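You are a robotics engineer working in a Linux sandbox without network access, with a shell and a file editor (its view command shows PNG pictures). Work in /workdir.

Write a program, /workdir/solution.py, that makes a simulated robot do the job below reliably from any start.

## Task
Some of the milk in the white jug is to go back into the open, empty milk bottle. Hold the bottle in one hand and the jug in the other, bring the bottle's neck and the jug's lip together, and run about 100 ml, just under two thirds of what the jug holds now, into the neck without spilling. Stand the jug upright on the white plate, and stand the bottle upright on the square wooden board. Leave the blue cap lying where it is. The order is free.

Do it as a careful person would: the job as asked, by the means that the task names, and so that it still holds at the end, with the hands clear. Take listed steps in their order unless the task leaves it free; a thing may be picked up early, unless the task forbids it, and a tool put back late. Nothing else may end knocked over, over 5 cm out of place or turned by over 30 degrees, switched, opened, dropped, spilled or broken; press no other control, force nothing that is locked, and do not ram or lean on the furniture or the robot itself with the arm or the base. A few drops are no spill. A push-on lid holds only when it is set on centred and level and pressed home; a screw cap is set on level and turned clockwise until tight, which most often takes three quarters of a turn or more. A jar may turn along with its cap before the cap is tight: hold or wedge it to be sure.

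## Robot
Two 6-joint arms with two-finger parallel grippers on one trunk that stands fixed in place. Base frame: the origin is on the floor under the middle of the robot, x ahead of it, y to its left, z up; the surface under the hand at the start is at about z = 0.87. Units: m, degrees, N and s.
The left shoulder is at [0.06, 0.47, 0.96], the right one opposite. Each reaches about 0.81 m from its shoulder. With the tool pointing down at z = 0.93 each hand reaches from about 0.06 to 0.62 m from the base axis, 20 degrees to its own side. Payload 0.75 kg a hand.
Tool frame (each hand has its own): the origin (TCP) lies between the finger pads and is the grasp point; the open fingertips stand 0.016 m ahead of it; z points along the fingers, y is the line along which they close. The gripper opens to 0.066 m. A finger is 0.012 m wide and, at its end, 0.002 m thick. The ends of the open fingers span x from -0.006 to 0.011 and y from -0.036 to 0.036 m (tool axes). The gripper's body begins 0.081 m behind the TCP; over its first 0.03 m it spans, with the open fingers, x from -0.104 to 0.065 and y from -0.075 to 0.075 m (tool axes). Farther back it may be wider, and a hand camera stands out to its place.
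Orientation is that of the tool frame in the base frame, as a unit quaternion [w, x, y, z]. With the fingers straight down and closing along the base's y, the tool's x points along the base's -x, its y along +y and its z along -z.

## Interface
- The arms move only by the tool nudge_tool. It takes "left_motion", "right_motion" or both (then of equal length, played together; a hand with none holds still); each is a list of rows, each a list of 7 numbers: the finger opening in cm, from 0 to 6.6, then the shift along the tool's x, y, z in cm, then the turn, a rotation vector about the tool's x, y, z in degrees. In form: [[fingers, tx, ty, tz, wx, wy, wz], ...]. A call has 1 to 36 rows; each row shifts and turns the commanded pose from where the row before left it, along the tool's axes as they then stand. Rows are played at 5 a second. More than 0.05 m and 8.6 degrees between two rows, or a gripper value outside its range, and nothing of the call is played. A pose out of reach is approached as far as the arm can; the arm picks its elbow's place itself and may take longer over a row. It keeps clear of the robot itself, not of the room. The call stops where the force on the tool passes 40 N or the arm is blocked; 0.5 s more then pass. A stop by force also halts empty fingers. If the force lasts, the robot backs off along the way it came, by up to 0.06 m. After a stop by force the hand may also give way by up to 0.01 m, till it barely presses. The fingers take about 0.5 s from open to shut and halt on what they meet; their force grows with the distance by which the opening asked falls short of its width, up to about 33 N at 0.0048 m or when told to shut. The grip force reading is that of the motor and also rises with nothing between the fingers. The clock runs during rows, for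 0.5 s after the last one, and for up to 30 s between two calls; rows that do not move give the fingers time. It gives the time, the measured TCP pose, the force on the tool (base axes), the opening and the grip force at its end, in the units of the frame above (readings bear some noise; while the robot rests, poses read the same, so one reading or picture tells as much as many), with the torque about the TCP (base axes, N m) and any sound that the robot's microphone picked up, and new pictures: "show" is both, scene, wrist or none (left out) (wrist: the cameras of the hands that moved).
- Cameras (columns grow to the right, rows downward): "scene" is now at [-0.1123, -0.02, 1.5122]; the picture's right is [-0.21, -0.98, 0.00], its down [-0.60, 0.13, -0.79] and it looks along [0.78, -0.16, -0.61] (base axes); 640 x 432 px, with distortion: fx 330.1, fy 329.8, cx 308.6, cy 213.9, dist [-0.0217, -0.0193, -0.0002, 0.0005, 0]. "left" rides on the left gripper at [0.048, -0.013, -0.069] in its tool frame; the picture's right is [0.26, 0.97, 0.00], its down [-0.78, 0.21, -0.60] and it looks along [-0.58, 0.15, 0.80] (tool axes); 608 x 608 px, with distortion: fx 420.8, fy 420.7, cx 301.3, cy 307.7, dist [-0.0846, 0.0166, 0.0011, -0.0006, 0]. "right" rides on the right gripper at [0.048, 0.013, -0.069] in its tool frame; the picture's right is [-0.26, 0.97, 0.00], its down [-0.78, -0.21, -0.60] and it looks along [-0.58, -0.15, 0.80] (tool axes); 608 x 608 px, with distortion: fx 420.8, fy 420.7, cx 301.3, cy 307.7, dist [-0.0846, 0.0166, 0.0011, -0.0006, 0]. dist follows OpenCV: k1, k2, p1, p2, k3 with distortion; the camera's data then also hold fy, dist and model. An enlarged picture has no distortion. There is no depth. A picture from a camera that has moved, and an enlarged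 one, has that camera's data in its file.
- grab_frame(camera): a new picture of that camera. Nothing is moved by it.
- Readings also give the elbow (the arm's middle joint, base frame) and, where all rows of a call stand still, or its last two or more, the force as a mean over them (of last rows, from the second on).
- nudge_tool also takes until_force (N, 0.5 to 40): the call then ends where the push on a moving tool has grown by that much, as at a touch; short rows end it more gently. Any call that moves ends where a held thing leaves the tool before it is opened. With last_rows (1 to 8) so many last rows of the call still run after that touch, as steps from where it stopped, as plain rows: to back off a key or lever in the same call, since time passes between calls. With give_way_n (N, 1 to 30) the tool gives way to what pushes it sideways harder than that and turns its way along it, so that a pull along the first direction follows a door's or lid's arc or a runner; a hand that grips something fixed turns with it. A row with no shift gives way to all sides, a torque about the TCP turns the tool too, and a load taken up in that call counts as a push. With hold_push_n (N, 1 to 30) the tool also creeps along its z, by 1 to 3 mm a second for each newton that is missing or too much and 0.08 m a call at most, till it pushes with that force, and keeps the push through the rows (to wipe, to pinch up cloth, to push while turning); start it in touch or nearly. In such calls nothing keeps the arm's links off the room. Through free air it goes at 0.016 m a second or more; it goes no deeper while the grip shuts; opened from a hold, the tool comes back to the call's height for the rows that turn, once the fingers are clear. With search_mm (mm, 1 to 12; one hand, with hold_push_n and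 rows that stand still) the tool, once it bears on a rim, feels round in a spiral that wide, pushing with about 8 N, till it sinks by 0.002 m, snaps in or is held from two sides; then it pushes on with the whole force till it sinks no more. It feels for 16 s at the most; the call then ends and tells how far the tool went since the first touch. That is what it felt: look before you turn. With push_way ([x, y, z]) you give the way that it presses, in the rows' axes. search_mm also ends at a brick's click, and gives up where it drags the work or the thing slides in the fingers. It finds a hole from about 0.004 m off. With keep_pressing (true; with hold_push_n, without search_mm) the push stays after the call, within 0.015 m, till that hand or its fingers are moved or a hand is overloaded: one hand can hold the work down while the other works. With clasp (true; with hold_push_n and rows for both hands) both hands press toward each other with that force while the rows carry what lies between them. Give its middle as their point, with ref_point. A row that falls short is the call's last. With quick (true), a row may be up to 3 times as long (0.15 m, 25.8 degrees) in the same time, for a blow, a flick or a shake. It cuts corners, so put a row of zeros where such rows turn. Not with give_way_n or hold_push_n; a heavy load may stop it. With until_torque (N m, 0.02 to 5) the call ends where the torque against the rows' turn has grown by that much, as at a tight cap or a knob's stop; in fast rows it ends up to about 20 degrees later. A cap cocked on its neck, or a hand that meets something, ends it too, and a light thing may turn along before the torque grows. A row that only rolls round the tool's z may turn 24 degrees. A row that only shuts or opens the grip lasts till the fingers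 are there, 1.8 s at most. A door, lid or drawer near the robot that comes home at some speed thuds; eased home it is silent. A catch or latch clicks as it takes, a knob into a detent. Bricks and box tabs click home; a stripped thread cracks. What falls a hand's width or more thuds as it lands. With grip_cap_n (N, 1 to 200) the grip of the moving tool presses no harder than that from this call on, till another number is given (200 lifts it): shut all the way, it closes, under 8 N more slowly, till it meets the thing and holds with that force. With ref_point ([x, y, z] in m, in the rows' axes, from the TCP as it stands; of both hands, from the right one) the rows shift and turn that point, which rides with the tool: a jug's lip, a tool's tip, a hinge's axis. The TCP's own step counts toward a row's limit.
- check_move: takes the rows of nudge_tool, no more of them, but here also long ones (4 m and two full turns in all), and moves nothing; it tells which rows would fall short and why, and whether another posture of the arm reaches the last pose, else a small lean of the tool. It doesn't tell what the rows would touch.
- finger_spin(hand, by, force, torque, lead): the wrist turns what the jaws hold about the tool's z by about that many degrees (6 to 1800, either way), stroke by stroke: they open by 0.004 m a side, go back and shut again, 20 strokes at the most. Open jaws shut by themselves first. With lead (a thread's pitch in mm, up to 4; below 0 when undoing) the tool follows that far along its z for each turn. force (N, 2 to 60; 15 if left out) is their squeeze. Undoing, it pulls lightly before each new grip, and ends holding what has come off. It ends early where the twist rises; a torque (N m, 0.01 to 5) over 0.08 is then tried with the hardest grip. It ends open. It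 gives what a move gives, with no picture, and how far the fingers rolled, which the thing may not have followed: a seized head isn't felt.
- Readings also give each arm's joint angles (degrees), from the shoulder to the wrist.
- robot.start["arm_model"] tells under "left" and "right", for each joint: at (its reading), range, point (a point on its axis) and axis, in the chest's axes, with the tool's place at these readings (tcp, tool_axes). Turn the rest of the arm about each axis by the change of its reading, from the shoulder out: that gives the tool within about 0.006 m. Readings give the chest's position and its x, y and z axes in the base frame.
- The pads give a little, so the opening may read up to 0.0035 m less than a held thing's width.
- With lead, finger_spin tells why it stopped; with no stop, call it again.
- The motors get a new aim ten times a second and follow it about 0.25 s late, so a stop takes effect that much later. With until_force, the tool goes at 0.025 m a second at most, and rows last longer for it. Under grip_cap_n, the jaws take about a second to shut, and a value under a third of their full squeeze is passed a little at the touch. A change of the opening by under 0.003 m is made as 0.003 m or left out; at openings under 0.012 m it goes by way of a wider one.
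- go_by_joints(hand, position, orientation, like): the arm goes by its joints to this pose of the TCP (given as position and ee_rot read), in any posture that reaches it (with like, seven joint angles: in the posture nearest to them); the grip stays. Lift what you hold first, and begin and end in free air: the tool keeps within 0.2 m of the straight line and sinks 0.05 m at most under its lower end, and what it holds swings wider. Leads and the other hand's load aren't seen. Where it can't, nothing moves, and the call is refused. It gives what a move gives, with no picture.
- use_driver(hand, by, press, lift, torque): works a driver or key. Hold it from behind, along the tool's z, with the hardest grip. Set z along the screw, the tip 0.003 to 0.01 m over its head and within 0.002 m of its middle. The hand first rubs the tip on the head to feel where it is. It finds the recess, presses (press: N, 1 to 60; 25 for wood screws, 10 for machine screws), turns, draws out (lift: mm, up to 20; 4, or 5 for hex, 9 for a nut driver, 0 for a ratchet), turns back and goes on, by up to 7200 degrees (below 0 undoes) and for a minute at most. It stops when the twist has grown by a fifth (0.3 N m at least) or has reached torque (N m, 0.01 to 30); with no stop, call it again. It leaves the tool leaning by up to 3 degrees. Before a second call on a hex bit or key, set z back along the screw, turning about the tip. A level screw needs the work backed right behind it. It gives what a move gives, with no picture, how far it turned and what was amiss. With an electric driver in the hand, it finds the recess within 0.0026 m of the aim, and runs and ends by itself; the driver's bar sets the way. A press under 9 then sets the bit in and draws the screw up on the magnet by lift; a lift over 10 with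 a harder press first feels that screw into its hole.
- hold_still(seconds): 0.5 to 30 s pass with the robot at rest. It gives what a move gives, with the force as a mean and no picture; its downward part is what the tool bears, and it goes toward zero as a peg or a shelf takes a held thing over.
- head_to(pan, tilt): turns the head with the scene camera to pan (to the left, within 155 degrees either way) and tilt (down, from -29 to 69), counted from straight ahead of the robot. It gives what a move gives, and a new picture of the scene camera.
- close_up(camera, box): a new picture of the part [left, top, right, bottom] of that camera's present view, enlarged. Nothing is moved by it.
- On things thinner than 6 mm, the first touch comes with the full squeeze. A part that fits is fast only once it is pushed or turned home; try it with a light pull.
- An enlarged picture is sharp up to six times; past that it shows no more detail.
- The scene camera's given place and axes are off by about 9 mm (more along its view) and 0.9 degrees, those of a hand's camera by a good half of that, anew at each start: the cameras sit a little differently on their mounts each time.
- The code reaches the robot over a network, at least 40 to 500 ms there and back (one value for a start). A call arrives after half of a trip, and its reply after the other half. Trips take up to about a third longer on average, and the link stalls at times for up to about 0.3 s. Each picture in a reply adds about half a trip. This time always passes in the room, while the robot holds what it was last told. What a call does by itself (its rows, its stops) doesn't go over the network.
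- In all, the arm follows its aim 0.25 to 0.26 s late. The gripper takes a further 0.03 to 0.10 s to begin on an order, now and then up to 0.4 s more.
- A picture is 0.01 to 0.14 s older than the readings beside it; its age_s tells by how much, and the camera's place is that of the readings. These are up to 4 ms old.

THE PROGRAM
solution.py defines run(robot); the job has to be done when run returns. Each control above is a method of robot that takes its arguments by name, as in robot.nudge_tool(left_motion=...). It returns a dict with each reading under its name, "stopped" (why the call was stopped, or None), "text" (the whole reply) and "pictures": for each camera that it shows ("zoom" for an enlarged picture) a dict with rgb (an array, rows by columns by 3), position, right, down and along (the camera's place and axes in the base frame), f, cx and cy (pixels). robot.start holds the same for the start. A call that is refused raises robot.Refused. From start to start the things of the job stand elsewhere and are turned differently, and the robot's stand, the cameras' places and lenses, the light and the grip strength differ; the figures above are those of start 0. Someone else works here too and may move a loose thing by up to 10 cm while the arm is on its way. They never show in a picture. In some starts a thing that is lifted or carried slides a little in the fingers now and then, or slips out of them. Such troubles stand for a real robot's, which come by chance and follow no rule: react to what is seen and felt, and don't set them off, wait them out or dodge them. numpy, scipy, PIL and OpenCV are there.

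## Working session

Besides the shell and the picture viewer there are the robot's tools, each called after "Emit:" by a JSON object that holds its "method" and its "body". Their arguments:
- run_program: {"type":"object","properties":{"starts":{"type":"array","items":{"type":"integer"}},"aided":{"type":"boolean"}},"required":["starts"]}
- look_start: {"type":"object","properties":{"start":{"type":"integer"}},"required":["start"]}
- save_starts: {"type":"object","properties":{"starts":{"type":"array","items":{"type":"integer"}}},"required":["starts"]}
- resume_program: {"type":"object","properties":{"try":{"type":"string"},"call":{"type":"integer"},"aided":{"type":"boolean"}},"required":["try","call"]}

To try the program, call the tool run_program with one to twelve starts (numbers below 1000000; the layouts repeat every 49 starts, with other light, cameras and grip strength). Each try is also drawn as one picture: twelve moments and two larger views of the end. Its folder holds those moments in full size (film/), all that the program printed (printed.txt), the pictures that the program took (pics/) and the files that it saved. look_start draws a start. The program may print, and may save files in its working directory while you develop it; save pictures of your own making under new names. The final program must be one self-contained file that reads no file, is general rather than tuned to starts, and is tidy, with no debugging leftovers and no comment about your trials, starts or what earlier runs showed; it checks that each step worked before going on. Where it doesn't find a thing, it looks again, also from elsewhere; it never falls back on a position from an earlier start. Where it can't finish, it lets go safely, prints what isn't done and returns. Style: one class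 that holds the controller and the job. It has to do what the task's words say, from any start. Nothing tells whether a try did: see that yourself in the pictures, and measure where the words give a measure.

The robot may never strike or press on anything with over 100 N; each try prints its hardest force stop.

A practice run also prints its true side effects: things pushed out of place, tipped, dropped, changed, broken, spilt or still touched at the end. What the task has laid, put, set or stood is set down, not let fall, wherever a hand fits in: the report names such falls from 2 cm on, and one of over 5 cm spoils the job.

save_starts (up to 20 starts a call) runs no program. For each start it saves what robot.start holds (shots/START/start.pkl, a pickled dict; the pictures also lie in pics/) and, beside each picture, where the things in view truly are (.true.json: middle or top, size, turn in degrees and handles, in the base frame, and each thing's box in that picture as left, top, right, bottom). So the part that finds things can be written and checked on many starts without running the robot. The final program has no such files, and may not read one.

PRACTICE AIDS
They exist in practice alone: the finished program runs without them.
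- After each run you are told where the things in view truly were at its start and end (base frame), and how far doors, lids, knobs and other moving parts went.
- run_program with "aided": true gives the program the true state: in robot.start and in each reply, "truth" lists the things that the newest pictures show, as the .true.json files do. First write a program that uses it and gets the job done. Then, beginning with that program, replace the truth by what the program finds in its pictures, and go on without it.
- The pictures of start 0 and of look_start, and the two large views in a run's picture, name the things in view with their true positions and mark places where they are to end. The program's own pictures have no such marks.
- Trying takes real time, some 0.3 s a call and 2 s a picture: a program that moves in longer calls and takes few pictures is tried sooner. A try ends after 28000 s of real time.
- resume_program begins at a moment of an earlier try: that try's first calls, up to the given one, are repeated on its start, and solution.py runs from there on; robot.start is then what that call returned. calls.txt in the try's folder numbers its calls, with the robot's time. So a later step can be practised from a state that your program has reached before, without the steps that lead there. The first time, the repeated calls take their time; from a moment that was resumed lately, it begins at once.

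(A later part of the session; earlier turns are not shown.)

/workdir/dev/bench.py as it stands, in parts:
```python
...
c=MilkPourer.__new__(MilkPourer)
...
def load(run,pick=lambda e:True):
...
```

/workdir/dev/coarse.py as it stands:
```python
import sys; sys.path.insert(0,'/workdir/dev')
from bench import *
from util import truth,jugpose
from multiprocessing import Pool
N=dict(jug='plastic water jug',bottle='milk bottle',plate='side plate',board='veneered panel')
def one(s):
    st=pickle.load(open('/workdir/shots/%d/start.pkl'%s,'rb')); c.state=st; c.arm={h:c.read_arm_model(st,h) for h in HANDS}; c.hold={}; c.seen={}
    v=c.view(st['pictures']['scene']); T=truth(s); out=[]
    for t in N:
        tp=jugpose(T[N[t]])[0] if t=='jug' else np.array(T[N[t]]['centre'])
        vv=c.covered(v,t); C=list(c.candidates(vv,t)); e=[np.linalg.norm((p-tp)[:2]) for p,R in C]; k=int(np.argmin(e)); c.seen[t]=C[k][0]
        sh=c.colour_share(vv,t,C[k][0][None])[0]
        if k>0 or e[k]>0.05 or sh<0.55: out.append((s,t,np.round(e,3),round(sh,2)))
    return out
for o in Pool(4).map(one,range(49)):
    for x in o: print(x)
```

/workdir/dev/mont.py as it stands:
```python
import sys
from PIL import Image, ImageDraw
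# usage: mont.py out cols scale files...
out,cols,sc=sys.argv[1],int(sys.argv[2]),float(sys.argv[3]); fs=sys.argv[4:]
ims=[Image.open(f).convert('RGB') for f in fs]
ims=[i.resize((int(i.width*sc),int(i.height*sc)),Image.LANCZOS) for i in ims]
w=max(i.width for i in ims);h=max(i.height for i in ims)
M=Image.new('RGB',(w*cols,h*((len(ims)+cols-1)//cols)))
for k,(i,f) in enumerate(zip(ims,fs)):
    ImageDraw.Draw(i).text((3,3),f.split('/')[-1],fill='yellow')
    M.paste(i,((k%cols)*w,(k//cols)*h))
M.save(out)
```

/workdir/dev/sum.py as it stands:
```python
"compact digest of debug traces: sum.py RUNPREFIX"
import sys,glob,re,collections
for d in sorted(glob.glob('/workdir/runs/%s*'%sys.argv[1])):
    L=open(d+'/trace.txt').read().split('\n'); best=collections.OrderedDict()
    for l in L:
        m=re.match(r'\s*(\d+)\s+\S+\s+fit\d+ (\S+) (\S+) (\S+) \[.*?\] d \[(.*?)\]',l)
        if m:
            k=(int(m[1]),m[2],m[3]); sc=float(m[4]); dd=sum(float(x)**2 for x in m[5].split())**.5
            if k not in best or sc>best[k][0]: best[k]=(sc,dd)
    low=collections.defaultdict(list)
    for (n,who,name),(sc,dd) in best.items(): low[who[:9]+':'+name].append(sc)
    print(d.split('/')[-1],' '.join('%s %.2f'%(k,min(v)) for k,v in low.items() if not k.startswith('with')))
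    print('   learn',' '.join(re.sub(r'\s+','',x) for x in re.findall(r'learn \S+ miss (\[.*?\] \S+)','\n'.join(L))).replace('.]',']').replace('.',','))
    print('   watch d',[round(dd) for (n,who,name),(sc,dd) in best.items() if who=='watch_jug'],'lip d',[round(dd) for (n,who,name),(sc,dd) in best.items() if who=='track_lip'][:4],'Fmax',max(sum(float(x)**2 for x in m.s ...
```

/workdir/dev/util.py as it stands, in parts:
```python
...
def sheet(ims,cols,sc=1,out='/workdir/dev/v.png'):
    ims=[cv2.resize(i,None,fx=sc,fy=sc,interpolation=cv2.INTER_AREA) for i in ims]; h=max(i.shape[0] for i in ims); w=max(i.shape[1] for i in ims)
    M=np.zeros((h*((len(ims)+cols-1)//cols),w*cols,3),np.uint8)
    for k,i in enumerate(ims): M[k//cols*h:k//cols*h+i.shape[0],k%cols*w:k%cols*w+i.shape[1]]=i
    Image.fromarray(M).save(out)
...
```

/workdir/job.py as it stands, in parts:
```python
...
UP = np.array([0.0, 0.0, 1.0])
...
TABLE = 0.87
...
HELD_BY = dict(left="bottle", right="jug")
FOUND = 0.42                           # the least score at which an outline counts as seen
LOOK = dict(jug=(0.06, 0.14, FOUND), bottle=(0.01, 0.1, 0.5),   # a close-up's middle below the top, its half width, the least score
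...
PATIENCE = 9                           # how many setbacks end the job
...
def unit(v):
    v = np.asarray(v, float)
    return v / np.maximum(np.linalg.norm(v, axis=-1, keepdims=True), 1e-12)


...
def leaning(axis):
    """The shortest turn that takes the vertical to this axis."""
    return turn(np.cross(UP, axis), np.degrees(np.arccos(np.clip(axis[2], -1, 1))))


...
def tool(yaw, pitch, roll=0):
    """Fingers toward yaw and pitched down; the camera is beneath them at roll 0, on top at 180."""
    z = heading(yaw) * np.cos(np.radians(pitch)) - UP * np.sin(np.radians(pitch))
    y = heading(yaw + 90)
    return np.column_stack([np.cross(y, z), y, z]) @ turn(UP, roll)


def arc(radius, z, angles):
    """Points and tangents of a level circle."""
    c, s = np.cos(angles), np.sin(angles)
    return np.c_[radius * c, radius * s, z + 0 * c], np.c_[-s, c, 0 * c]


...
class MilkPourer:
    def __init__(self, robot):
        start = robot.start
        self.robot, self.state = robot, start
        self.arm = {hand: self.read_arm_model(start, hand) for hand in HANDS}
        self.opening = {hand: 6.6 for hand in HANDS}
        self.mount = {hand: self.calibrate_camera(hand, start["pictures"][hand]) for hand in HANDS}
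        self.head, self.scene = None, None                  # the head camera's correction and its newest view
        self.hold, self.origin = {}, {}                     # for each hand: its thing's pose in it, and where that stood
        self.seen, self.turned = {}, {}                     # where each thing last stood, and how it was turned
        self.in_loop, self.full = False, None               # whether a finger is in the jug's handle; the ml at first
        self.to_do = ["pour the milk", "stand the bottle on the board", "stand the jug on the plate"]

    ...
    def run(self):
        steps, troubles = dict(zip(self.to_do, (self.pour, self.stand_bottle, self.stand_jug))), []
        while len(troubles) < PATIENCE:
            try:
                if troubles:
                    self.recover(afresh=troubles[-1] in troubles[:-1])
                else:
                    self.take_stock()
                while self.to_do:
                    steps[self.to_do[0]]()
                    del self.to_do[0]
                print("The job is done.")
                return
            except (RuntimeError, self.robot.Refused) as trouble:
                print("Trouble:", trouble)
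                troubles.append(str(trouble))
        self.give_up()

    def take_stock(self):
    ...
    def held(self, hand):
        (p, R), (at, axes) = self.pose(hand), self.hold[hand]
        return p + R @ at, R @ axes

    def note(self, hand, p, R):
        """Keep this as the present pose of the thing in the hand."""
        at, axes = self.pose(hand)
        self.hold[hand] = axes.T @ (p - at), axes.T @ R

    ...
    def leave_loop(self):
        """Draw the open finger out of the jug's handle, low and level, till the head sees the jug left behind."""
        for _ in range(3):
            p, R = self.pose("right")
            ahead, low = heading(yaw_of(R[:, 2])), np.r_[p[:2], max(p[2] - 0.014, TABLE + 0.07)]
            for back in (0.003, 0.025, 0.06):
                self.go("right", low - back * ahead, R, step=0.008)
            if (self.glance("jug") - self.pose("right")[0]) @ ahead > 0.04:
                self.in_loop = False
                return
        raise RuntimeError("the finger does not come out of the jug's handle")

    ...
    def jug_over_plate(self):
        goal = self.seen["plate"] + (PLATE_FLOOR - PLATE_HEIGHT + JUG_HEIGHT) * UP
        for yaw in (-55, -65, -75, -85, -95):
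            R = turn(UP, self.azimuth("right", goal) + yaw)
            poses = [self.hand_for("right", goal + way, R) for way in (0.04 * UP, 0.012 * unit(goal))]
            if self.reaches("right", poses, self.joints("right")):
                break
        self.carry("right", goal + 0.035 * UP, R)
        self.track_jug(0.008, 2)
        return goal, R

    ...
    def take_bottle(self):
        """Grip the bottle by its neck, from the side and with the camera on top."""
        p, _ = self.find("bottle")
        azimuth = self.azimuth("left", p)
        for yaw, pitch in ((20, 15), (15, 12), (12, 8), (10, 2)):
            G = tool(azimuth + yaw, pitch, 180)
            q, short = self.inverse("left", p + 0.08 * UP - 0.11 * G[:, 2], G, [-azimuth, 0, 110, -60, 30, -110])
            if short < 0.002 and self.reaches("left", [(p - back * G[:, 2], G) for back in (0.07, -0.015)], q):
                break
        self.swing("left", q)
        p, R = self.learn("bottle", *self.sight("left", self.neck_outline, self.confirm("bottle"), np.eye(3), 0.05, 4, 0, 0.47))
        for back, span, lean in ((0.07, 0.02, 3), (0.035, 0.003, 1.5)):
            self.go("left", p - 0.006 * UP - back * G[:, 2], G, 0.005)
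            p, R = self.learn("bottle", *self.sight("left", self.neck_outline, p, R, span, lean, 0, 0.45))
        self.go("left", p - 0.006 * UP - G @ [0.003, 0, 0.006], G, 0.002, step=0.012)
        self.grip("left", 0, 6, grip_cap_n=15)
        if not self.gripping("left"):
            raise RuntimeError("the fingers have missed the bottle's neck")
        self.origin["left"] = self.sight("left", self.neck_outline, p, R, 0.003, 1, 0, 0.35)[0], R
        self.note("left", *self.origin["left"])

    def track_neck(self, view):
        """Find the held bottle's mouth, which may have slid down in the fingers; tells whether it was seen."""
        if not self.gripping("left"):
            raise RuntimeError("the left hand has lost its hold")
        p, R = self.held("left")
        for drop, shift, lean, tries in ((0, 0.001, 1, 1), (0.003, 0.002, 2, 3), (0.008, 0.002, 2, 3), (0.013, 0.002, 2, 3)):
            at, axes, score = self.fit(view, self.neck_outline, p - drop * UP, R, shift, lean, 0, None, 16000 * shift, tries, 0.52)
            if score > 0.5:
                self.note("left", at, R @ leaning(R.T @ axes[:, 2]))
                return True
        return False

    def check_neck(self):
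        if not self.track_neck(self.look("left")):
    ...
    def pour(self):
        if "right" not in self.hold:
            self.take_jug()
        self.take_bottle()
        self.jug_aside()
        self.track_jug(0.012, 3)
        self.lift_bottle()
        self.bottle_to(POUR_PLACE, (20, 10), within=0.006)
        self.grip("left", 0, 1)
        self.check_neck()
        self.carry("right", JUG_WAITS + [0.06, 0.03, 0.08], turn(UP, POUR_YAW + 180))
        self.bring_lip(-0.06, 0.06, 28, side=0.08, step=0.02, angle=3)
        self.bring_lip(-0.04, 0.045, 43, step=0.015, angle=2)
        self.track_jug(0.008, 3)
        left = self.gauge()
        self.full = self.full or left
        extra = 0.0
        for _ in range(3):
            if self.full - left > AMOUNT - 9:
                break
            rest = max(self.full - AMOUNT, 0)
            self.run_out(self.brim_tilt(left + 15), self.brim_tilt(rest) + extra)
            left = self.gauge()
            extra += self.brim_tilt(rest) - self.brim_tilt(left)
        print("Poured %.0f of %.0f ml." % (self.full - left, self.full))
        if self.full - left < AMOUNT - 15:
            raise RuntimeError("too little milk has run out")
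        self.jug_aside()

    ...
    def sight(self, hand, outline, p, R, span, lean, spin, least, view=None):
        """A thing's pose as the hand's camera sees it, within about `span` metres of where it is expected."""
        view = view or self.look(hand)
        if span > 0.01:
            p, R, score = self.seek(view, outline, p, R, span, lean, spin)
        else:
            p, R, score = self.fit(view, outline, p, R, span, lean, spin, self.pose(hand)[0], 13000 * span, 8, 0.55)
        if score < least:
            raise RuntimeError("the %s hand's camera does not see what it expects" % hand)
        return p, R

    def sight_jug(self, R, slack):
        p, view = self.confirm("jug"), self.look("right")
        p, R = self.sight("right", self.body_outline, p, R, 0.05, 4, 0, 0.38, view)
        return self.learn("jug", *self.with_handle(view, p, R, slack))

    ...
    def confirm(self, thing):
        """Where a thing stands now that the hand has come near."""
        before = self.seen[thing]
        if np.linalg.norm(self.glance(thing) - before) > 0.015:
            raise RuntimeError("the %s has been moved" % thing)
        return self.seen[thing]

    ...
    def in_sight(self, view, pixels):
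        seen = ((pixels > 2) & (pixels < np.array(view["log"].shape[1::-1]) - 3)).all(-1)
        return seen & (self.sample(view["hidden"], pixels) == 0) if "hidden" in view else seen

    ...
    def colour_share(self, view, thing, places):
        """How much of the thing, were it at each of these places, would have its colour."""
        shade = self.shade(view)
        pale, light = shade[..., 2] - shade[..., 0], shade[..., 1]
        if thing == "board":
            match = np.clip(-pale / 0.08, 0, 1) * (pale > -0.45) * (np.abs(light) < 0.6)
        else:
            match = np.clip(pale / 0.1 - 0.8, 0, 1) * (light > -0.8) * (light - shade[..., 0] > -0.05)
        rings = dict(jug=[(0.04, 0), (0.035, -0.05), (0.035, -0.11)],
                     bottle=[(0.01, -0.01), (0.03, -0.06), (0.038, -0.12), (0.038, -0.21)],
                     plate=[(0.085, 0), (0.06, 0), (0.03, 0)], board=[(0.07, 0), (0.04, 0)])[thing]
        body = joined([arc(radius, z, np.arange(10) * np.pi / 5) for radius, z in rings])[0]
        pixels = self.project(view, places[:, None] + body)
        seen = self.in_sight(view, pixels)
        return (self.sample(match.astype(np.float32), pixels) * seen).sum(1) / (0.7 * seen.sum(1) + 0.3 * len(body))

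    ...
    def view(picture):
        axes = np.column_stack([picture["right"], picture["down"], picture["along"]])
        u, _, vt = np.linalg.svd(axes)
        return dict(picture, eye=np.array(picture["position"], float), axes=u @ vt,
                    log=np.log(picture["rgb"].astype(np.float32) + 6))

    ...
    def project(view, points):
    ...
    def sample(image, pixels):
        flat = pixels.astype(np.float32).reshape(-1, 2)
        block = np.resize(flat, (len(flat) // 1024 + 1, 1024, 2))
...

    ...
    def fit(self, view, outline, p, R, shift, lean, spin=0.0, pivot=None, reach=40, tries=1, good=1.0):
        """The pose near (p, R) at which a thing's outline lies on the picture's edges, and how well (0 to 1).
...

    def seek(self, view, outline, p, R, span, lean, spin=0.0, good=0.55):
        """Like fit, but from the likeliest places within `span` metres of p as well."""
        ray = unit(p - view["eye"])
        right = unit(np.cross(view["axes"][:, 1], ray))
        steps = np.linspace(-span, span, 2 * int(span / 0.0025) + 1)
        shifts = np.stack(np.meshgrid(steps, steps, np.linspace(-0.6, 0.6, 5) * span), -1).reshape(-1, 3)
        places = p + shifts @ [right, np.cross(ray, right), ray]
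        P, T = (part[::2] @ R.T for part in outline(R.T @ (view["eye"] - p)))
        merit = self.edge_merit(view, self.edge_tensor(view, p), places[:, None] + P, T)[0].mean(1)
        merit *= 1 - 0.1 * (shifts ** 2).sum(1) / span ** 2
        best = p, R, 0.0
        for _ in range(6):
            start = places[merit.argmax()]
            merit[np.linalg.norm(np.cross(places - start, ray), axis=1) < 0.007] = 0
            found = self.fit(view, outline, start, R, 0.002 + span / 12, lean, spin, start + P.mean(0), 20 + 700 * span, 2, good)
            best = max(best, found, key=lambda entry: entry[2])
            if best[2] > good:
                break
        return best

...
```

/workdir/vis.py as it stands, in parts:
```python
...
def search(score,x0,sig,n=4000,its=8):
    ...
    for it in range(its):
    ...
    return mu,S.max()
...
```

```bash
cd /workdir; python dev/sum.py 031 | grep -v -E "learn|watch d" | cut -c1-260; for s in 15 16; do grep -E "neck|EXC take" runs/031_start$s/trace.txt | head -12 | cut -c1-150; done
```

```text
031_start11 spot:body 0.57 spot:neck 0.52 spot:plate 0.78 spot:board 0.47 seek:body 0.55 sight:body 0.59 sight:jug 0.49 seek:neck 0.59 sight:neck 0.62 watch_jug:body 0.58 track_nec:neck 0.33 watch_jug:tilted 0.55 track_lip:body 0.44 stays:board 0.36 stays:plat
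031_start13 spot:body 0.60 spot:neck 0.14 spot:plate 0.82 spot:board 0.45 seek:body 0.53 sight:body 0.55 sight:jug 0.43 seek:neck 0.55 sight:neck 0.62 watch_jug:body 0.61 track_nec:neck 0.39 watch_jug:tilted 0.61 track_lip:body 0.43 stays:board 0.33 stays:plat
031_start14 spot:body 0.57 spot:neck 0.61 spot:plate 0.84 spot:board 0.43 seek:body 0.62 sight:jug 0.46 seek:neck 0.49 sight:neck 0.60 watch_jug:body 0.58 track_nec:neck 0.37 watch_jug:tilted 0.54 track_lip:body 0.52 stays:board 0.44 stays:plate 0.79
031_start15 spot:body 0.61 spot:neck 0.66 spot:plate 0.83 spot:board 0.46 seek:body 0.49 sight:body 0.51 sight:jug 0.38 seek:neck 0.39
031_start16 spot:body 0.62 spot:neck 0.56 spot:plate 0.82 spot:board 0.50 seek:body 0.50 sight:jug 0.47 seek:neck 0.42
031_start18 spot:body 0.57 spot:neck 0.71 spot:plate 0.83 spot:board 0.51 seek:body 0.58 sight:body 0.59 sight:jug 0.55 seek:neck 0.56 sight:neck 0.53 watch_jug:body 0.61 track_nec:neck 0.41 watch_jug:tilted 0.59 track_lip:body 0.45 stays:board 0.46 stays:plat
031_start3 spot:body 0.55 spot:neck 0.63 spot:plate 0.82 spot:board 0.54 seek:body 0.56 sight:body 0.57 sight:jug 0.51 seek:neck 0.57 sight:neck 0.65 watch_jug:body 0.55 track_nec:neck 0.32 watch_jug:tilted 0.56 track_lip:body 0.44 stays:board 0.48 stays:plate
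031_start4 spot:body 0.60 spot:neck 0.11 spot:plate 0.82 spot:board 0.43 seek:body 0.45 sight:body 0.47 sight:jug 0.40 seek:neck 0.51 sight:neck 0.56 watch_jug:body 0.63 track_nec:neck 0.36 watch_jug:tilted 0.56 track_lip:body 0.44 stays:board 0.42 stays:plate
031_start6 spot:body 0.58 spot:neck 0.60 spot:plate 0.82 spot:board 0.45 seek:body 0.52 sight:body 0.53 sight:jug 0.45 seek:neck 0.45 sight:neck 0.53 watch_jug:body 0.62 track_nec:neck 0.32 watch_jug:tilted 0.58 track_lip:body 0.40 stays:board 0.42 stays:plate
031_start7 spot:body 0.60 spot:neck 0.17 spot:plate 0.81 spot:board 0.51 seek:body 0.58 sight:body 0.58 sight:jug 0.45 seek:neck 0.63 sight:neck 0.68 watch_jug:body 0.63 track_nec:neck 0.47 watch_jug:tilted 0.61 track_lip:body 0.47 stays:board 0.37 stays:plate
  4   1.7   fit2 spot neck 0.66 [0.3812 0.0286 1.1092] d [ 1.2  0.6 -0.8] tilt 0.2 yaw -177 T [0.393, 0.043, 0.991] -8.0 0
 42  54.7   fit30 spot neck 0.67 [0.3814 0.0286 1.1092] d [-2.8  0.  -0.1] tilt 0.1 yaw -177 T [0.393, 0.043, 0.991] -8.0 0
 45  62.9   fit31 spot neck 0.67 [0.3813 0.0286 1.1092] d [-0.1  0.   0. ] tilt 0.2 yaw -177 T [0.393, 0.043, 0.991] -8.0 0
 46  62.9   fit32 seek neck 0.39 [0.4059 0.0224 1.1024] d [-3.3  4.7  6.9] tilt 3.2 yaw 0 T [0.393, 0.043, 0.991] -8.0 0
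 46  62.9   fit33 seek neck 0.39 [0.4063 0.0222 1.102 ] d [-8.6  1.2  3.9] tilt 3.1 yaw 0 T [0.393, 0.043, 0.991] -8.0 0
 46  62.9   fit34 seek neck 0.39 [0.3914 0.0321 1.1219] d [ 10.6 -10.5   0.3] tilt 2.3 yaw -0 T [0.393, 0.043, 0.991] -8.0 0
 46  62.9   fit35 seek neck 0.16 [0.361  0.0717 1.1081] d [ 2.6 -1.9  1.3] tilt 3.3 yaw -0 T [0.393, 0.043, 0.991] -8.0 0
 46  62.9   fit36 seek neck 0.14 [0.3959 0.061  1.0604] d [-1.3 -1.4  0.5] tilt 2.9 yaw -0 T [0.393, 0.043, 0.991] -8.0 0
 46  62.9   fit37 seek neck 0.17 [0.4345 0.0484 1.0985] d [-1.6  0.9 -1. ] tilt 0.9 yaw -0 T [0.393, 0.043, 0.991] -8.0 0
 46  62.9   EXC take_bottle the left hand's camera does not see what it expects
 51  74.5   fit38 spot neck 0.66 [0.3812 0.0286 1.1093] d [-0.1  0.   0.1] tilt 0.2 yaw -177 T [0.393, 0.043, 0.991] -8.0 0
 54  82.2   fit39 spot neck 0.68 [0.3813 0.0286 1.1092] d [ 0.1  0.  -0.1] tilt 0.2 yaw -177 T [0.393, 0.043, 0.991] -8.0 0
  4   1.6   fit2 spot neck 0.57 [ 0.4464 -0.0243  1.1083] d [-1.6 -0.3 -1.7] tilt 0.1 yaw 177 T [0.451, -0.027, 0.991] -15.0 0
 25  19.1   fit18 spot neck 0.56 [ 0.4466 -0.0243  1.1082] d [-2.8 -0.  -0.1] tilt 0.1 yaw 177 T [0.451, -0.027, 0.991] -15.0 0
 29  28.9   fit19 spot neck 0.59 [ 0.4465 -0.0244  1.1083] d [-3.1 -0.1  0.1] tilt 0.1 yaw 177 T [0.451, -0.027, 0.991] -15.0 0
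 30  28.9   fit20 seek neck 0.44 [ 0.4398 -0.0345  1.1018] d [ 2.7 -2.6 -3.1] tilt 2.1 yaw 0 T [0.451, -0.027, 0.991] -15.0 0
 30  28.9   fit21 seek neck 0.38 [ 0.4628 -0.0256  1.1576] d [ 4.1 -1.9 -1.4] tilt 6.2 yaw 0 T [0.451, -0.027, 0.991] -15.0 0
 30  28.9   fit22 seek neck 0.35 [ 0.4902 -0.0288  1.1347] d [ 6.8 -1.4 -4.2] tilt 5.0 yaw -0 T [0.451, -0.027, 0.991] -15.0 0
 30  28.9   fit23 seek neck 0.44 [ 0.4399 -0.0345  1.1016] d [ 9.9 -4.7  3.5] tilt 2.2 yaw 0 T [0.451, -0.027, 0.991] -15.0 0
 30  28.9   fit24 seek neck 0.17 [ 0.4312 -0.0408  1.1253] d [-0.1  1.3 -1.1] tilt 2.6 yaw 0 T [0.451, -0.027, 0.991] -15.0 0
 30  28.9   fit25 seek neck 0.38 [ 0.4584 -0.0235  1.1592] d [-1.5 -7.   3.2] tilt 1.5 yaw -0 T [0.451, -0.027, 0.991] -15.0 0
 30  28.9   EXC take_bottle the left hand's camera does not see what it expects
 36  42.9   fit26 spot neck 0.57 [ 0.4464 -0.0244  1.1083] d [-3.1  0.   0.1] tilt 0.1 yaw 177 T [0.451, -0.027, 0.991] -15.0 0
 40  52.4   fit27 spot neck 0.60 [ 0.4466 -0.0244  1.1082] d [-2.8 -0.  -0.1] tilt 0.1 yaw 177 T [0.451, -0.027, 0.991] -15.0 0
```

```bash
cd /workdir; python dev/mont.py dev/v.png 2 1.0 runs/031_start15/f032_*.jpg runs/031_start15/f034_*.jpg runs/031_start16/f020_*.jpg runs/031_start16/f021_*.jpg
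```

```text
(no output)
```

View /workdir/dev/v.png

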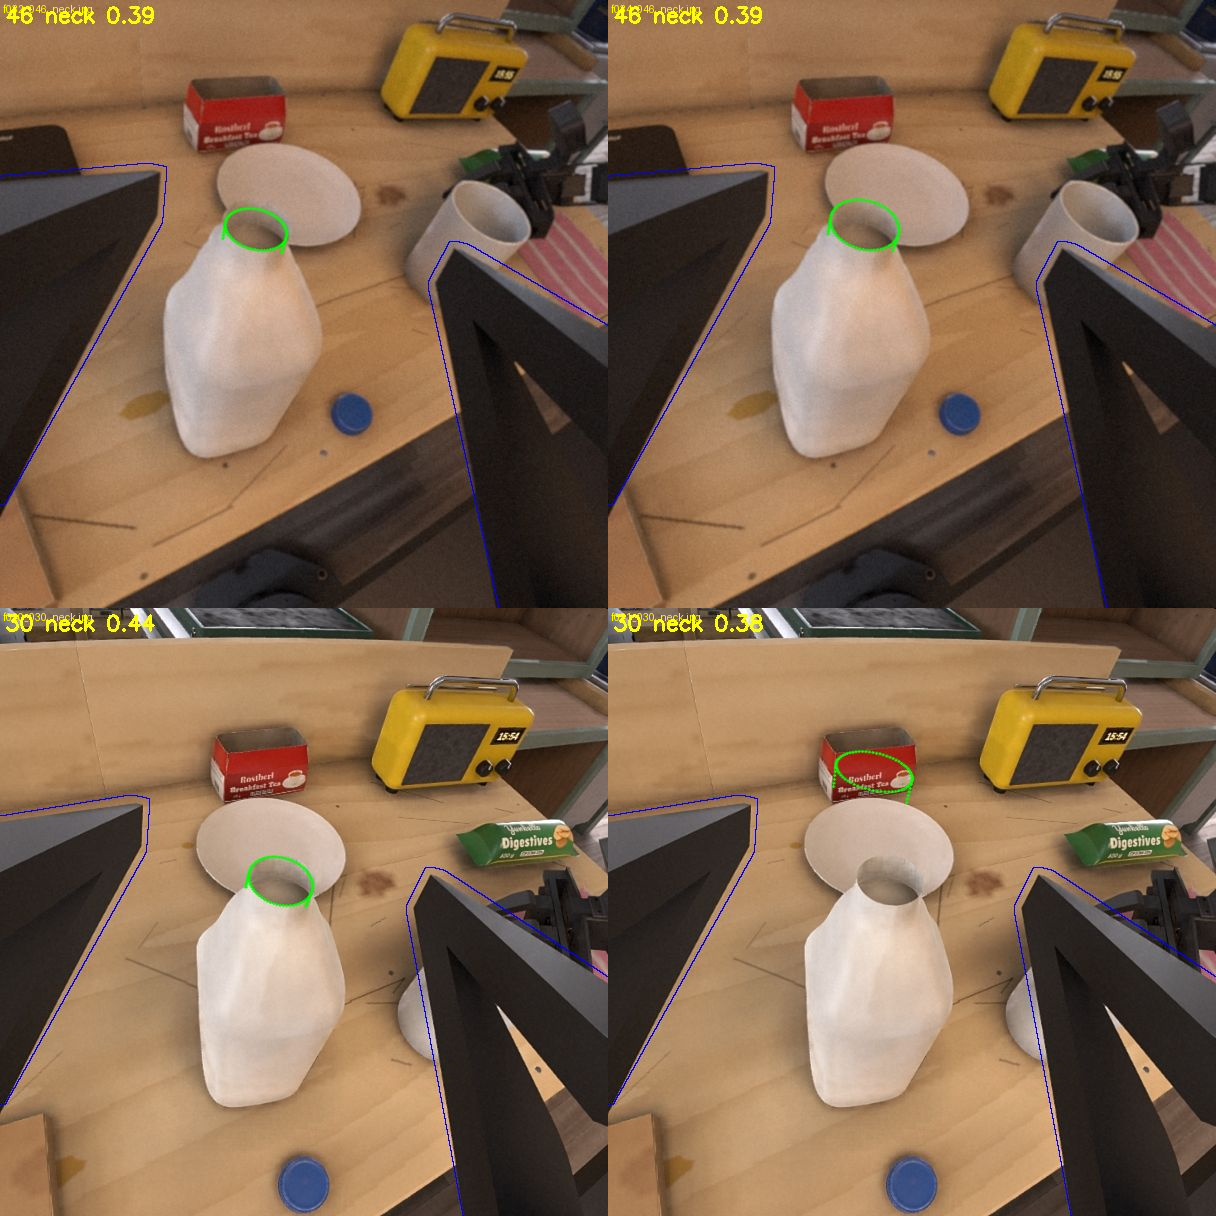

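```bash
cd /workdir; cat > /tmp/a.py <<'E'
import sys; sys.path.insert(0,'/workdir/dev')
from bench import *
def rings(v,p,R):
    shade=c.shade(v); pale=shade[...,2]-shade[...,0]; match=(np.clip(pale/0.1-0.8,0,1)*(shade[...,1]-shade[...,0]>-0.05)).astype(np.float32); out=[]
    for r,z in R:
        px=c.project(v,p+arc(r,z,np.arange(10)*np.pi/5)[0]); seen=c.in_sight(v,px); out.append((c.sample(match,px)*seen).sum()/max(seen.sum(),1) if seen.sum() else np.nan)
    return np.round(out,1)
for run in sorted(glob.glob('/workdir/runs/03[01]_*')):
    E=list(load(run,lambda e:e['who']=='seek' and e['name']=='neck')); ns=sorted({e['n'] for e in E})[:2]
    for n in ns:
        F=[e for e in E if e['n']==n]; b=max(F,key=lambda e:e['out'][2]); s='%s n%d best %.2f %s'%(run[-7:],n,b['out'][2],rings(b['v'],b['out'][0],[(0.01,0),(0.012,-0.015),(0.03,-0.06)]))
        for e in F:
            d=np.linalg.norm(np.cross(e['out'][0]-b['out'][0],unit(b['out'][0]-b['v']['eye'])))
            if d>0.006 and e['out'][2]>0.25: s+=' | %.2f %s'%(e['out'][2],rings(e['v'],e['out'][0],[(0.01,0),(0.012,-0.015),(0.03,-0.06)]))
        print(s)
E
python /tmp/a.py
```

```text
start12 n79 best 0.55 [1. 1. 1.]
start12 n81 best 0.66 [0.6 0.6 0.6]
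start28 n51 best 0.58 [1. 1. 1.]
start28 n53 best 0.66 [0.1 0.3 0.4]
start47 n46 best 0.62 [1. 1. 1.]
start47 n48 best 0.73 [1. 1. 1.]
_start9 n50 best 0.69 [1. 1. 1.]
_start9 n52 best 0.79 [0.9 1.  0.8]
start11 n48 best 0.59 [0.6 0.7 0.6]
start11 n50 best 0.74 [0.2 0.4 0.6]
start13 n48 best 0.55 [1.  0.9 1. ] | 0.29 [0.  0.  0.9]
start13 n50 best 0.72 [0.2 0.3 0.6]
start14 n28 best 0.49 [1. 1. 1.] | 0.32 [0.  0.3 0.7] | 0.40 [0.  0.3 0.7]
start14 n30 best 0.69 [0.  0.1 0.2]
start15 n46 best 0.39 [0.9 0.8 1. ]
start15 n55 best 0.44 [0.9 0.8 1. ]
start16 n30 best 0.44 [1. 1. 1.] | 0.38 [0.  0.4 0.8] | 0.35 [0.  0.5 0.6] | 0.38 [0.1 0.5 0.8]
start16 n41 best 0.46 [1. 1. 1.] | 0.38 [0.1 0.5 0.8] | 0.36 [0.  0.4 0.7] | 0.39 [0.1 0.5 0.8]
start18 n73 best 0.56 [1.  1.  0.9]
start18 n75 best 0.56 [0.8 1.  0.8]
_start3 n47 best 0.57 [1. 1. 1.]
_start3 n49 best 0.70 [0.9 0.9 0.9]
_start4 n48 best 0.51 [1.  0.9 1. ] | 0.28 [1.  1.  0.8] | 0.34 [0.  0.1 0.5] | 0.36 [0.  0.  0.4]
_start4 n50 best 0.60 [0.  0.2 0.4]
_start6 n46 best 0.55 [1. 1. 1.]
_start6 n48 best 0.45 [0.3 0.4 0.7] | 0.29 [0.2 0.5 0.8] | 0.26 [0.1 0.4 0.6] | 0.26 [0.6 0.2 0.6]
_start7 n49 best 0.63 [1. 1. 1.]
_start7 n51 best 0.71 [0.7 0.8 0.8]
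```

```bash
cd /workdir; for s in 4 6 14 18; do echo == $s; awk '/run_out/{f=1} f&&/jug_aside/{exit} f' runs/031_start$s/trace.txt | grep -E "run_out|watch_jug|edge| lip " | sed -E 's/ T \[.*\] (.*) (.*)/ T\2/; s/fit[0-9]+ watch_jug//; s/\[ ?0\.[0-9 .-]*\] d//; s/ +/ /g' | awk '{$1="";$2="";print}' | (head -1; echo ..; tail -11) | tr '\n' ';' | cut -c1-900; echo; done
```

```text
== 4
  run_out 69.19259772836844 79.05022834691356;..;

== 6
  run_out 69.2162278816994 79.08253150293855;..;

== 14
  run_out 69.25146002842763 79.1306949455078;..;

== 18
  run_out 69.29168012592552 79.18567707222611;..;
```

```bash
cd /workdir; cat > dev/pourlog.py <<'E'
import sys,re,glob
for d in sorted(glob.glob('/workdir/runs/%s*'%sys.argv[1])):
    t=open(d+'/trace.txt').read()
    if 'run_out' not in t: continue
    t=t[t.index('run_out'):]; t=t[:t.index('jug_aside')] if 'jug_aside' in t else t; o=[]; lips=[]
    for l in t.split('\n'):
        m=re.search(r'watch_jug \S+ (\S+) .* tilt (\S+) yaw .*\] \S+ (\S+)$',l)
        if m: o.append('%s(T%s)'%(m[2],m[3]))
        elif 'watch_jug' in l: o.append(re.search(r'tilt (\S+)',l)[1])
        m=re.search(r'lip (\w+) \[(.*)\] tilt (\S+)',l)
        if m: lips.append([m[1]=='True',*map(float,m[2].split()),float(m[3])])
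        m=re.search(r'V (\S+)',l)
        if m: o.append('V'+m[1])
    import numpy as np; L=np.array(lips)[3:]
    print(d.split('/')[-1],' '.join(o),'| last',L[-1,4],'miss',int((L[:,0]==0).sum()),'ahead %.1f..%.1f side %.1f..%.1f'%(L[:,1].min(),L[:,1].max(),L[:,2].min(),L[:,2].max()),'h-h0 %.1f..%.1f'%((h:=L[:,3]-6-20/np.tan(np.radians(L[:,4]))).min(),h.max()))
E
python dev/pourlog.py 03
```

```text
030_start12 69.7(T69) 73.2(T73) 74.3(T74) 75.0(T75) 76.2(T76) 77.4(T77) 77.4(T77) 78.2(T78) 79.4(T79) 54.7(T55) V77.3 53.2(T53) V76.4 | last 79.5 miss 6 ahead 0.7..2.5 side -1.0..0.6 h-h0 -0.9..1.4
030_start28 70.0(T70) 72.9(T73) 76.7(T76) 54.6(T55) V79.7 53.0(T53) V79.3 | last 79.3 miss 0 ahead 1.1..2.8 side -1.3..0.9 h-h0 -0.4..1.5
030_start47 69.9(T69) 73.0(T73) 76.6(T76) 54.3(T55) V85.9 53.2(T53) V85.0 75.8(T76) 78.3(T78) 54.5(T55) V71.0 53.2(T53) V69.9 | last 80.6 miss 0 ahead -0.6..4.4 side -1.8..1.6 h-h0 -1.3..12.3
030_start9 69.6(T69) 73.0(T73) 76.9(T77) 54.5(T55) V86.7 52.9(T53) V86.9 76.1(T76) 78.4(T78) 54.4(T55) V67.4 53.2(T54) V66.7 | last 80.7 miss 0 ahead 0.8..4.8 side -3.2..1.1 h-h0 -0.9..7.2
031_start11 69.0(T69) 72.9(T73) 75.8(T75) 54.3(T55) V87.7 53.1(T53) V87.3 76.0(T76) 78.5(T78) 54.5(T55) V74.1 52.7(T53) V73.5 | last 80.5 miss 0 ahead 0.2..3.8 side -0.9..1.0 h-h0 -0.3..5.6
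031_start13 69.6(T69) 73.3(T73) 77.0(T77) 54.4(T55) V81.8 53.0(T53) V81.8 75.5(T75) 77.8(T78) 54.6(T55) V73.6 53.3(T54) V73.3 | last 80.2 miss 0 ahead 0.2..3.6 side -1.0..1.2 h-h0 -0.4..7.1
031_start14 69.4(T69) 73.1(T73) 77.1(T77) 54.5(T55) V82.2 52.9(T53) V81.5 | last 79.0 miss 0 ahead 0.8..3.7 side -0.6..1.0 h-h0 -0.6..1.7
031_start18 69.8(T69) 73.1(T73) 76.9(T77) 54.3(T55) V85.1 53.2(T54) V84.2 75.1(T75) 78.3(T78) 54.4(T55) V66.0 53.1(T53) V65.7 | last 80.4 miss 0 ahead 0.3..6.6 side -0.8..5.3 h-h0 -0.9..13.9
031_start3 69.7(T69) 72.7(T72) 77.1(T77) 54.3(T55) V81.4 53.2(T53) V81.4 75.5(T75) 78.3(T78) 54.4(T55) V73.3 52.9(T53) V73.1 | last 80.0 miss 0 ahead 0.0..5.6 side -1.4..2.8 h-h0 -0.5..6.1
031_start4 69.9(T70) 72.8(T73) 76.8(T77) 54.5(T55) V82.0 53.1(T53) V81.3 | last 79.0 miss 0 ahead 0.6..2.7 side -1.0..0.5 h-h0 -0.3..1.6
031_start6 70.1(T70) 73.0(T73) 73.9(T74) 77.2(T77) 77.2(T77) 54.7(T55) V87.1 53.2(T54) V86.9 76.0(T76) 78.6(T79) 54.1(T54) V68.3 53.2(T54) V67.6 | last 80.3 miss 2 ahead 0.9..3.0 side -1.1..6.4 h-h0 -0.7..8.0
031_start7 69.5(T69) 73.0(T73) 76.9(T77) 54.0(T54) V79.7 53.2(T54) V80.0 | last 79.4 miss 0 ahead 0.7..2.5 side -0.6..0.6 h-h0 -0.6..1.9
```

```bash
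cd /workdir; for d in runs/03[01]*; do echo -n "${d:5} "; grep -m2 " edge " $d/trace.txt | awk '{printf "%s %s V%s | ", $4,$6,$8}'; echo; done; python - <<'E'
import sys; sys.path.insert(0,'/workdir/dev')
from bench import *
ims=[]
for run in ('031_start3','031_start14','031_start18'):
    E=[e for e in load(run,lambda e:e['name']=='tilted')]
    for e in (E[0],E[-1]): ims.append(e['v']['rgb'])
sheet([ims[i] for i in (0,2,4,1,3,5)],3,0.75)
E
```

```text
030_start12 15.2 0.050 V172.5 | 15.8 0.059 V171.8 | 
030_start28 15.0 0.043 V172.3 | 16.4 0.048 V172.2 | 
030_start47 15.2 0.049 V171.9 | 16.4 0.054 V171.7 | 
030_start9 15.2 0.053 V171.7 | 16.4 0.051 V172.9 | 
031_start11 14.6 0.049 V173.0 | 16.6 0.050 V173.2 | 
031_start13 15.4 0.054 V172.9 | 15.6 0.049 V172.3 | 
031_start14 15.2 0.047 V173.5 | 17.0 0.050 V172.6 | 
031_start15 
031_start16 
031_start18 15.4 0.051 V171.8 | 16.8 0.056 V173.3 | 
031_start3 15.2 0.045 V172.5 | 16.6 0.047 V172.2 | 
031_start4 15.2 0.029 V173.8 | 16.2 0.036 V173.9 | 
031_start6 15.2 0.038 V173.9 | 16.4 0.041 V173.2 | 
031_start7 15.4 0.051 V173.0 | 16.0 0.054 V171.1 | 
```

View /workdir/dev/v.png

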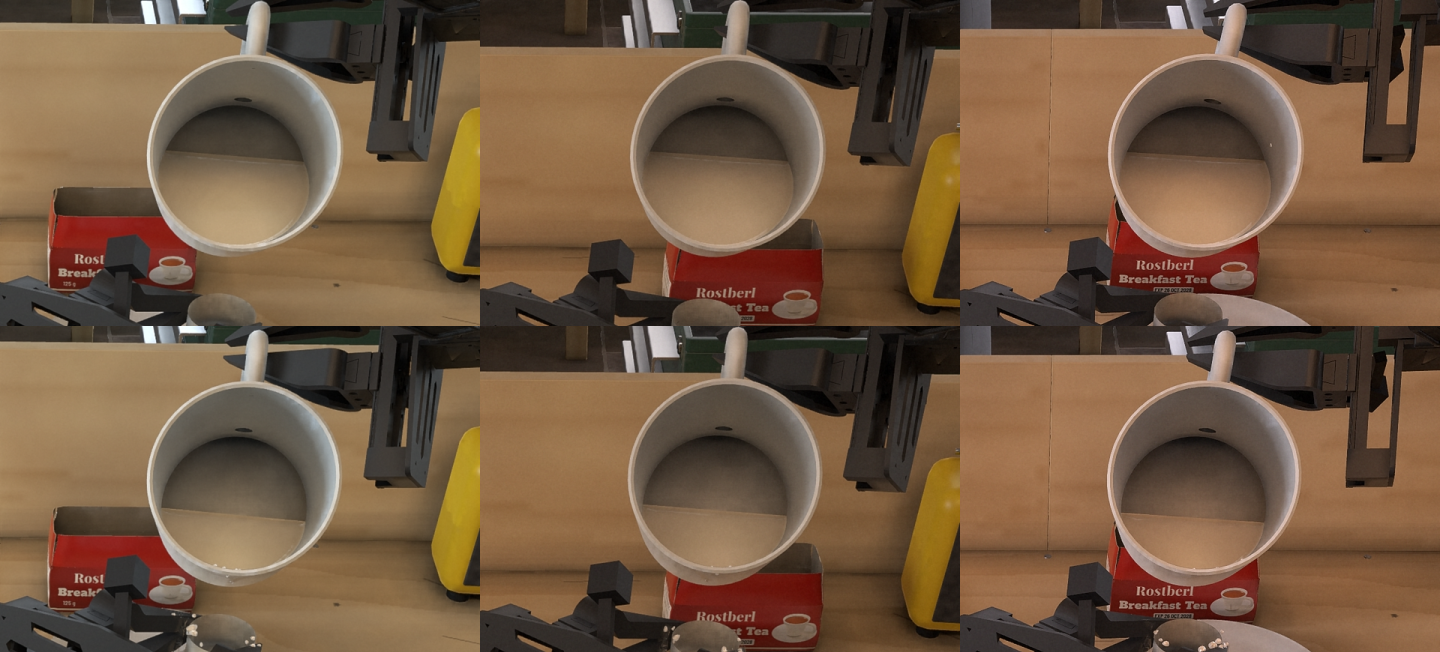

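```bash
cd /workdir; python - <<'E'
s=open('job.py').read()
def rep(a,b):
    global s
    assert s.count(a)==1,(s.count(a),a)
    s=s.replace(a,b)
rep("        extra = 0.0\n","        extra = 1.3                                         # degrees: the last of the milk runs off slowly\n")
rep("for yaw in (-55, -65, -75, -85, -95):","for yaw in (-78, -68, -88, -58):")
rep("max(p[2] - 0.014, TABLE + 0.07)","max(p[2] - 0.012, TABLE + 0.07)")
rep("for back in (0.003, 0.025, 0.06):","for back in (0.003, 0.025, 0.055):")
rep('''            at, axes, score = self.fit(view, self.neck_outline, p - drop * UP, R, shift, lean, 0, None, 16000 * shift, tries, 0.52)
            if score > 0.5:
                self.note("left", at, R @ leaning(R.T @ axes[:, 2]))
                return True
        return False
''','''            at, axes, score = self.fit(view, self.neck_outline, p - drop * UP, R, shift, lean, 0, None, 16000 * shift, tries, 0.52)
            found.append((score - 10 * drop, at, axes))
            if score > 0.5:
                self.note("left", at, R @ leaning(R.T @ axes[:, 2]))
                return True
        return found[0][0] > FAINT
''')
rep('''        p, R = self.held("left")
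        for drop, shift''','''        (p, R), found = self.held("left"), []
        for drop, shift''')
rep("            found.append((score - 10 * drop, at, axes))\n","            scores.append(score)\n")
rep("return found[0][0] > FAINT","return scores[0] > FAINT")
rep('(p, R), found = self.held("left"), []','(p, R), scores = self.held("left"), []')
rep("FOUND = 0.42                           # the least score at which an outline counts as seen","FOUND, FAINT = 0.42, 0.32              # the least scores at which an outline counts as seen: anywhere, and where expected")
rep('self.confirm("bottle"), np.eye(3), 0.05, 4, 0, 0.47))','self.confirm("bottle"), np.eye(3), 0.05, 4, 0, FAINT))')
rep("p, R, span, lean, 0, 0.45))","p, R, span, lean, 0, 0.36))")
rep("p, R, 0.003, 1, 0, 0.35)[0], R","p, R, 0.003, 1, 0, FAINT)[0], R")
rep("self.body_outline, p, R, 0.05, 4, 0, 0.38, view)","self.body_outline, p, R, 0.05, 4, 0, FAINT, view)")
rep("p, R, score = self.seek(view, outline, p, R, span, lean, spin)","p, R, score = self.seek(view, HELD_BY[hand], p, R, span, lean)")
rep('''    def seek(self, view, outline, p, R, span, lean, spin=0.0, good=0.55):
        """Like fit, but from the likeliest places within `span` metres of p as well."""
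        ray = unit(p - view["eye"])''','''    def seek(self, view, thing, p, R, span, lean, good=0.55):
        """Like fit, but from the likeliest places within `span` metres of p; in a wide search the colour counts too."""
        outline, ray = self.outline(thing), unit(p - view["eye"])''')
rep('''            found = self.fit(view, outline, start, R, 0.002 + span / 12, lean, spin, start + P.mean(0), 20 + 700 * span, 2, good)
            best = max(best, found, key=lambda entry: entry[2])''','''            at, axes, score = self.fit(view, outline, start, R, 0.002 + span / 12, lean, 0, start + P.mean(0), 20 + 700 * span, 2, good)
            if span > 0.03:
                score *= min(self.colour_share(view, thing, at[None])[0] + 0.25, 1)
            best = max(best, (at, axes, score), key=lambda entry: entry[2])''')
rep("bottle=[(0.01, -0.01), (0.03, -0.06), (0.038, -0.12), (0.038, -0.21)]","bottle=[(0.01, 0), (0.012, -0.015), (0.03, -0.06), (0.038, -0.15)]")
open('job.py','w').write(s)
E
cat > /tmp/a.py <<'E'
import sys; sys.path.insert(0,'/workdir/dev')
from bench import *
for run in sorted(glob.glob('/workdir/runs/03[01]_*')):
    E=list(load(run,lambda e:e['who']=='seek' and e['a'][3 if 0 else 0]>0.005)); s=run[-7:]
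    for n in sorted({e['n'] for e in E})[:4]:
        F=[e for e in E if e['n']==n]; t='jug' if F[0]['name']=='body' else 'bottle'; b=max(F,key=lambda e:e['out'][2]); sh=lambda e:c.colour_share(e['v'],t,e['out'][0][None])[0]
        s+='  %s %.2f*%.2f'%(t[0],b['out'][2],sh(b))
        G=[e['out'][2]*min(sh(e)+.25,1) for e in F if np.linalg.norm(np.cross(e['out'][0]-b['out'][0],unit(b['out'][0]-b['v']['eye'])))>0.006]
        if G: s+=' (%.2f)'%max(G)
    print(s)
E
python /tmp/a.py; OMP_NUM_THREADS=1 python dev/coarse.py | awk '{print}' | python -c "
import sys,re
for l in sys.stdin:
    e=[float(x) for x in re.search(r'\[(.*?)\]',l)[1].split(',')]
    if e[0]>0.04 or float(re.search(r'64\((.*?)\)',l)[1])<0.7: print(l.strip())"
```

```text
start12  j 0.59*0.00  j 0.56*0.16  j 0.58*0.02  j 0.54*0.66
start28  j 0.52*0.62  j 0.55*0.06 (0.06)  b 0.58*0.99
start47  j 0.52*0.11  j 0.55*0.07 (0.08)  b 0.62*1.00
_start9  j 0.53*0.48  j 0.56*0.14  b 0.69*0.99  b 0.68*0.99
start11  j 0.55*0.30  j 0.59*0.05  b 0.59*0.64
start13  j 0.53*0.84  j 0.58*0.00  b 0.55*0.97 (0.24)
start14  j 0.62*0.04  b 0.49*1.00 (0.30)
start15  j 0.49*0.67  j 0.49*0.06 (0.07)  b 0.39*0.94 (0.16)  b 0.44*0.93 (0.21)
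start16  j 0.54*0.15  b 0.44*1.00 (0.28)  b 0.46*1.00 (0.29)  j 0.50*0.09 (0.10)
start18  j 0.62*0.53  j 0.63*0.19  j 0.58*0.71  j 0.58*0.11
_start3  j 0.56*0.45  j 0.60*0.16  b 0.57*0.98
_start4  j 0.47*0.81  j 0.45*0.04 (0.09)  b 0.51*0.97 (0.28)
_start6  j 0.52*0.77  j 0.57*0.15  b 0.55*1.00 (0.23)
_start7  j 0.58*0.47  j 0.60*0.02  b 0.63*0.95
(34, 'bottle', array([0.048, 0.006, 0.037]), np.float64(0.91))
(47, 'board', array([0.044, 0.035, 0.066]), np.float64(0.97))
```

```bash
cd /workdir; python - <<'E'
s=open('job.py').read()
def rep(a,b):
    global s
    assert s.count(a)==1,(s.count(a),a)
    s=s.replace(a,b)
rep('''            if span > 0.03:
                score *= min(self.colour_share(view, thing, at[None])[0] + 0.25, 1)''','''            if thing == "bottle" and span > 0.03:
                score *= min(self.colour_share(view, thing, at[None])[0] / 0.85, 1)''')
rep("in a wide search the colour counts too.","a far neck must be white too.")
rep('''        for yaw, pitch in ((20, 15), (15, 12), (12, 8), (10, 2)):
            G = tool(azimuth + yaw, pitch, 180)''','''        for yaw, pitch in ((20 + 14 * (self.setbacks % 3), 15), (20, 15), (15, 12), (12, 8), (10, 2)):
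            G = tool(azimuth + yaw, pitch, 180)''')
rep('''                troubles.append(str(trouble))
''','''                troubles.append(str(trouble))
                self.setbacks += 1
''')
rep("        while len(troubles) < PATIENCE:","        while self.setbacks < PATIENCE:")
rep('''        self.to_do = [''','''        self.setbacks = 0
        self.to_do = [''')
open('job.py','w').write(s)
E
python -c "import job"
```

```text
(no output)
```

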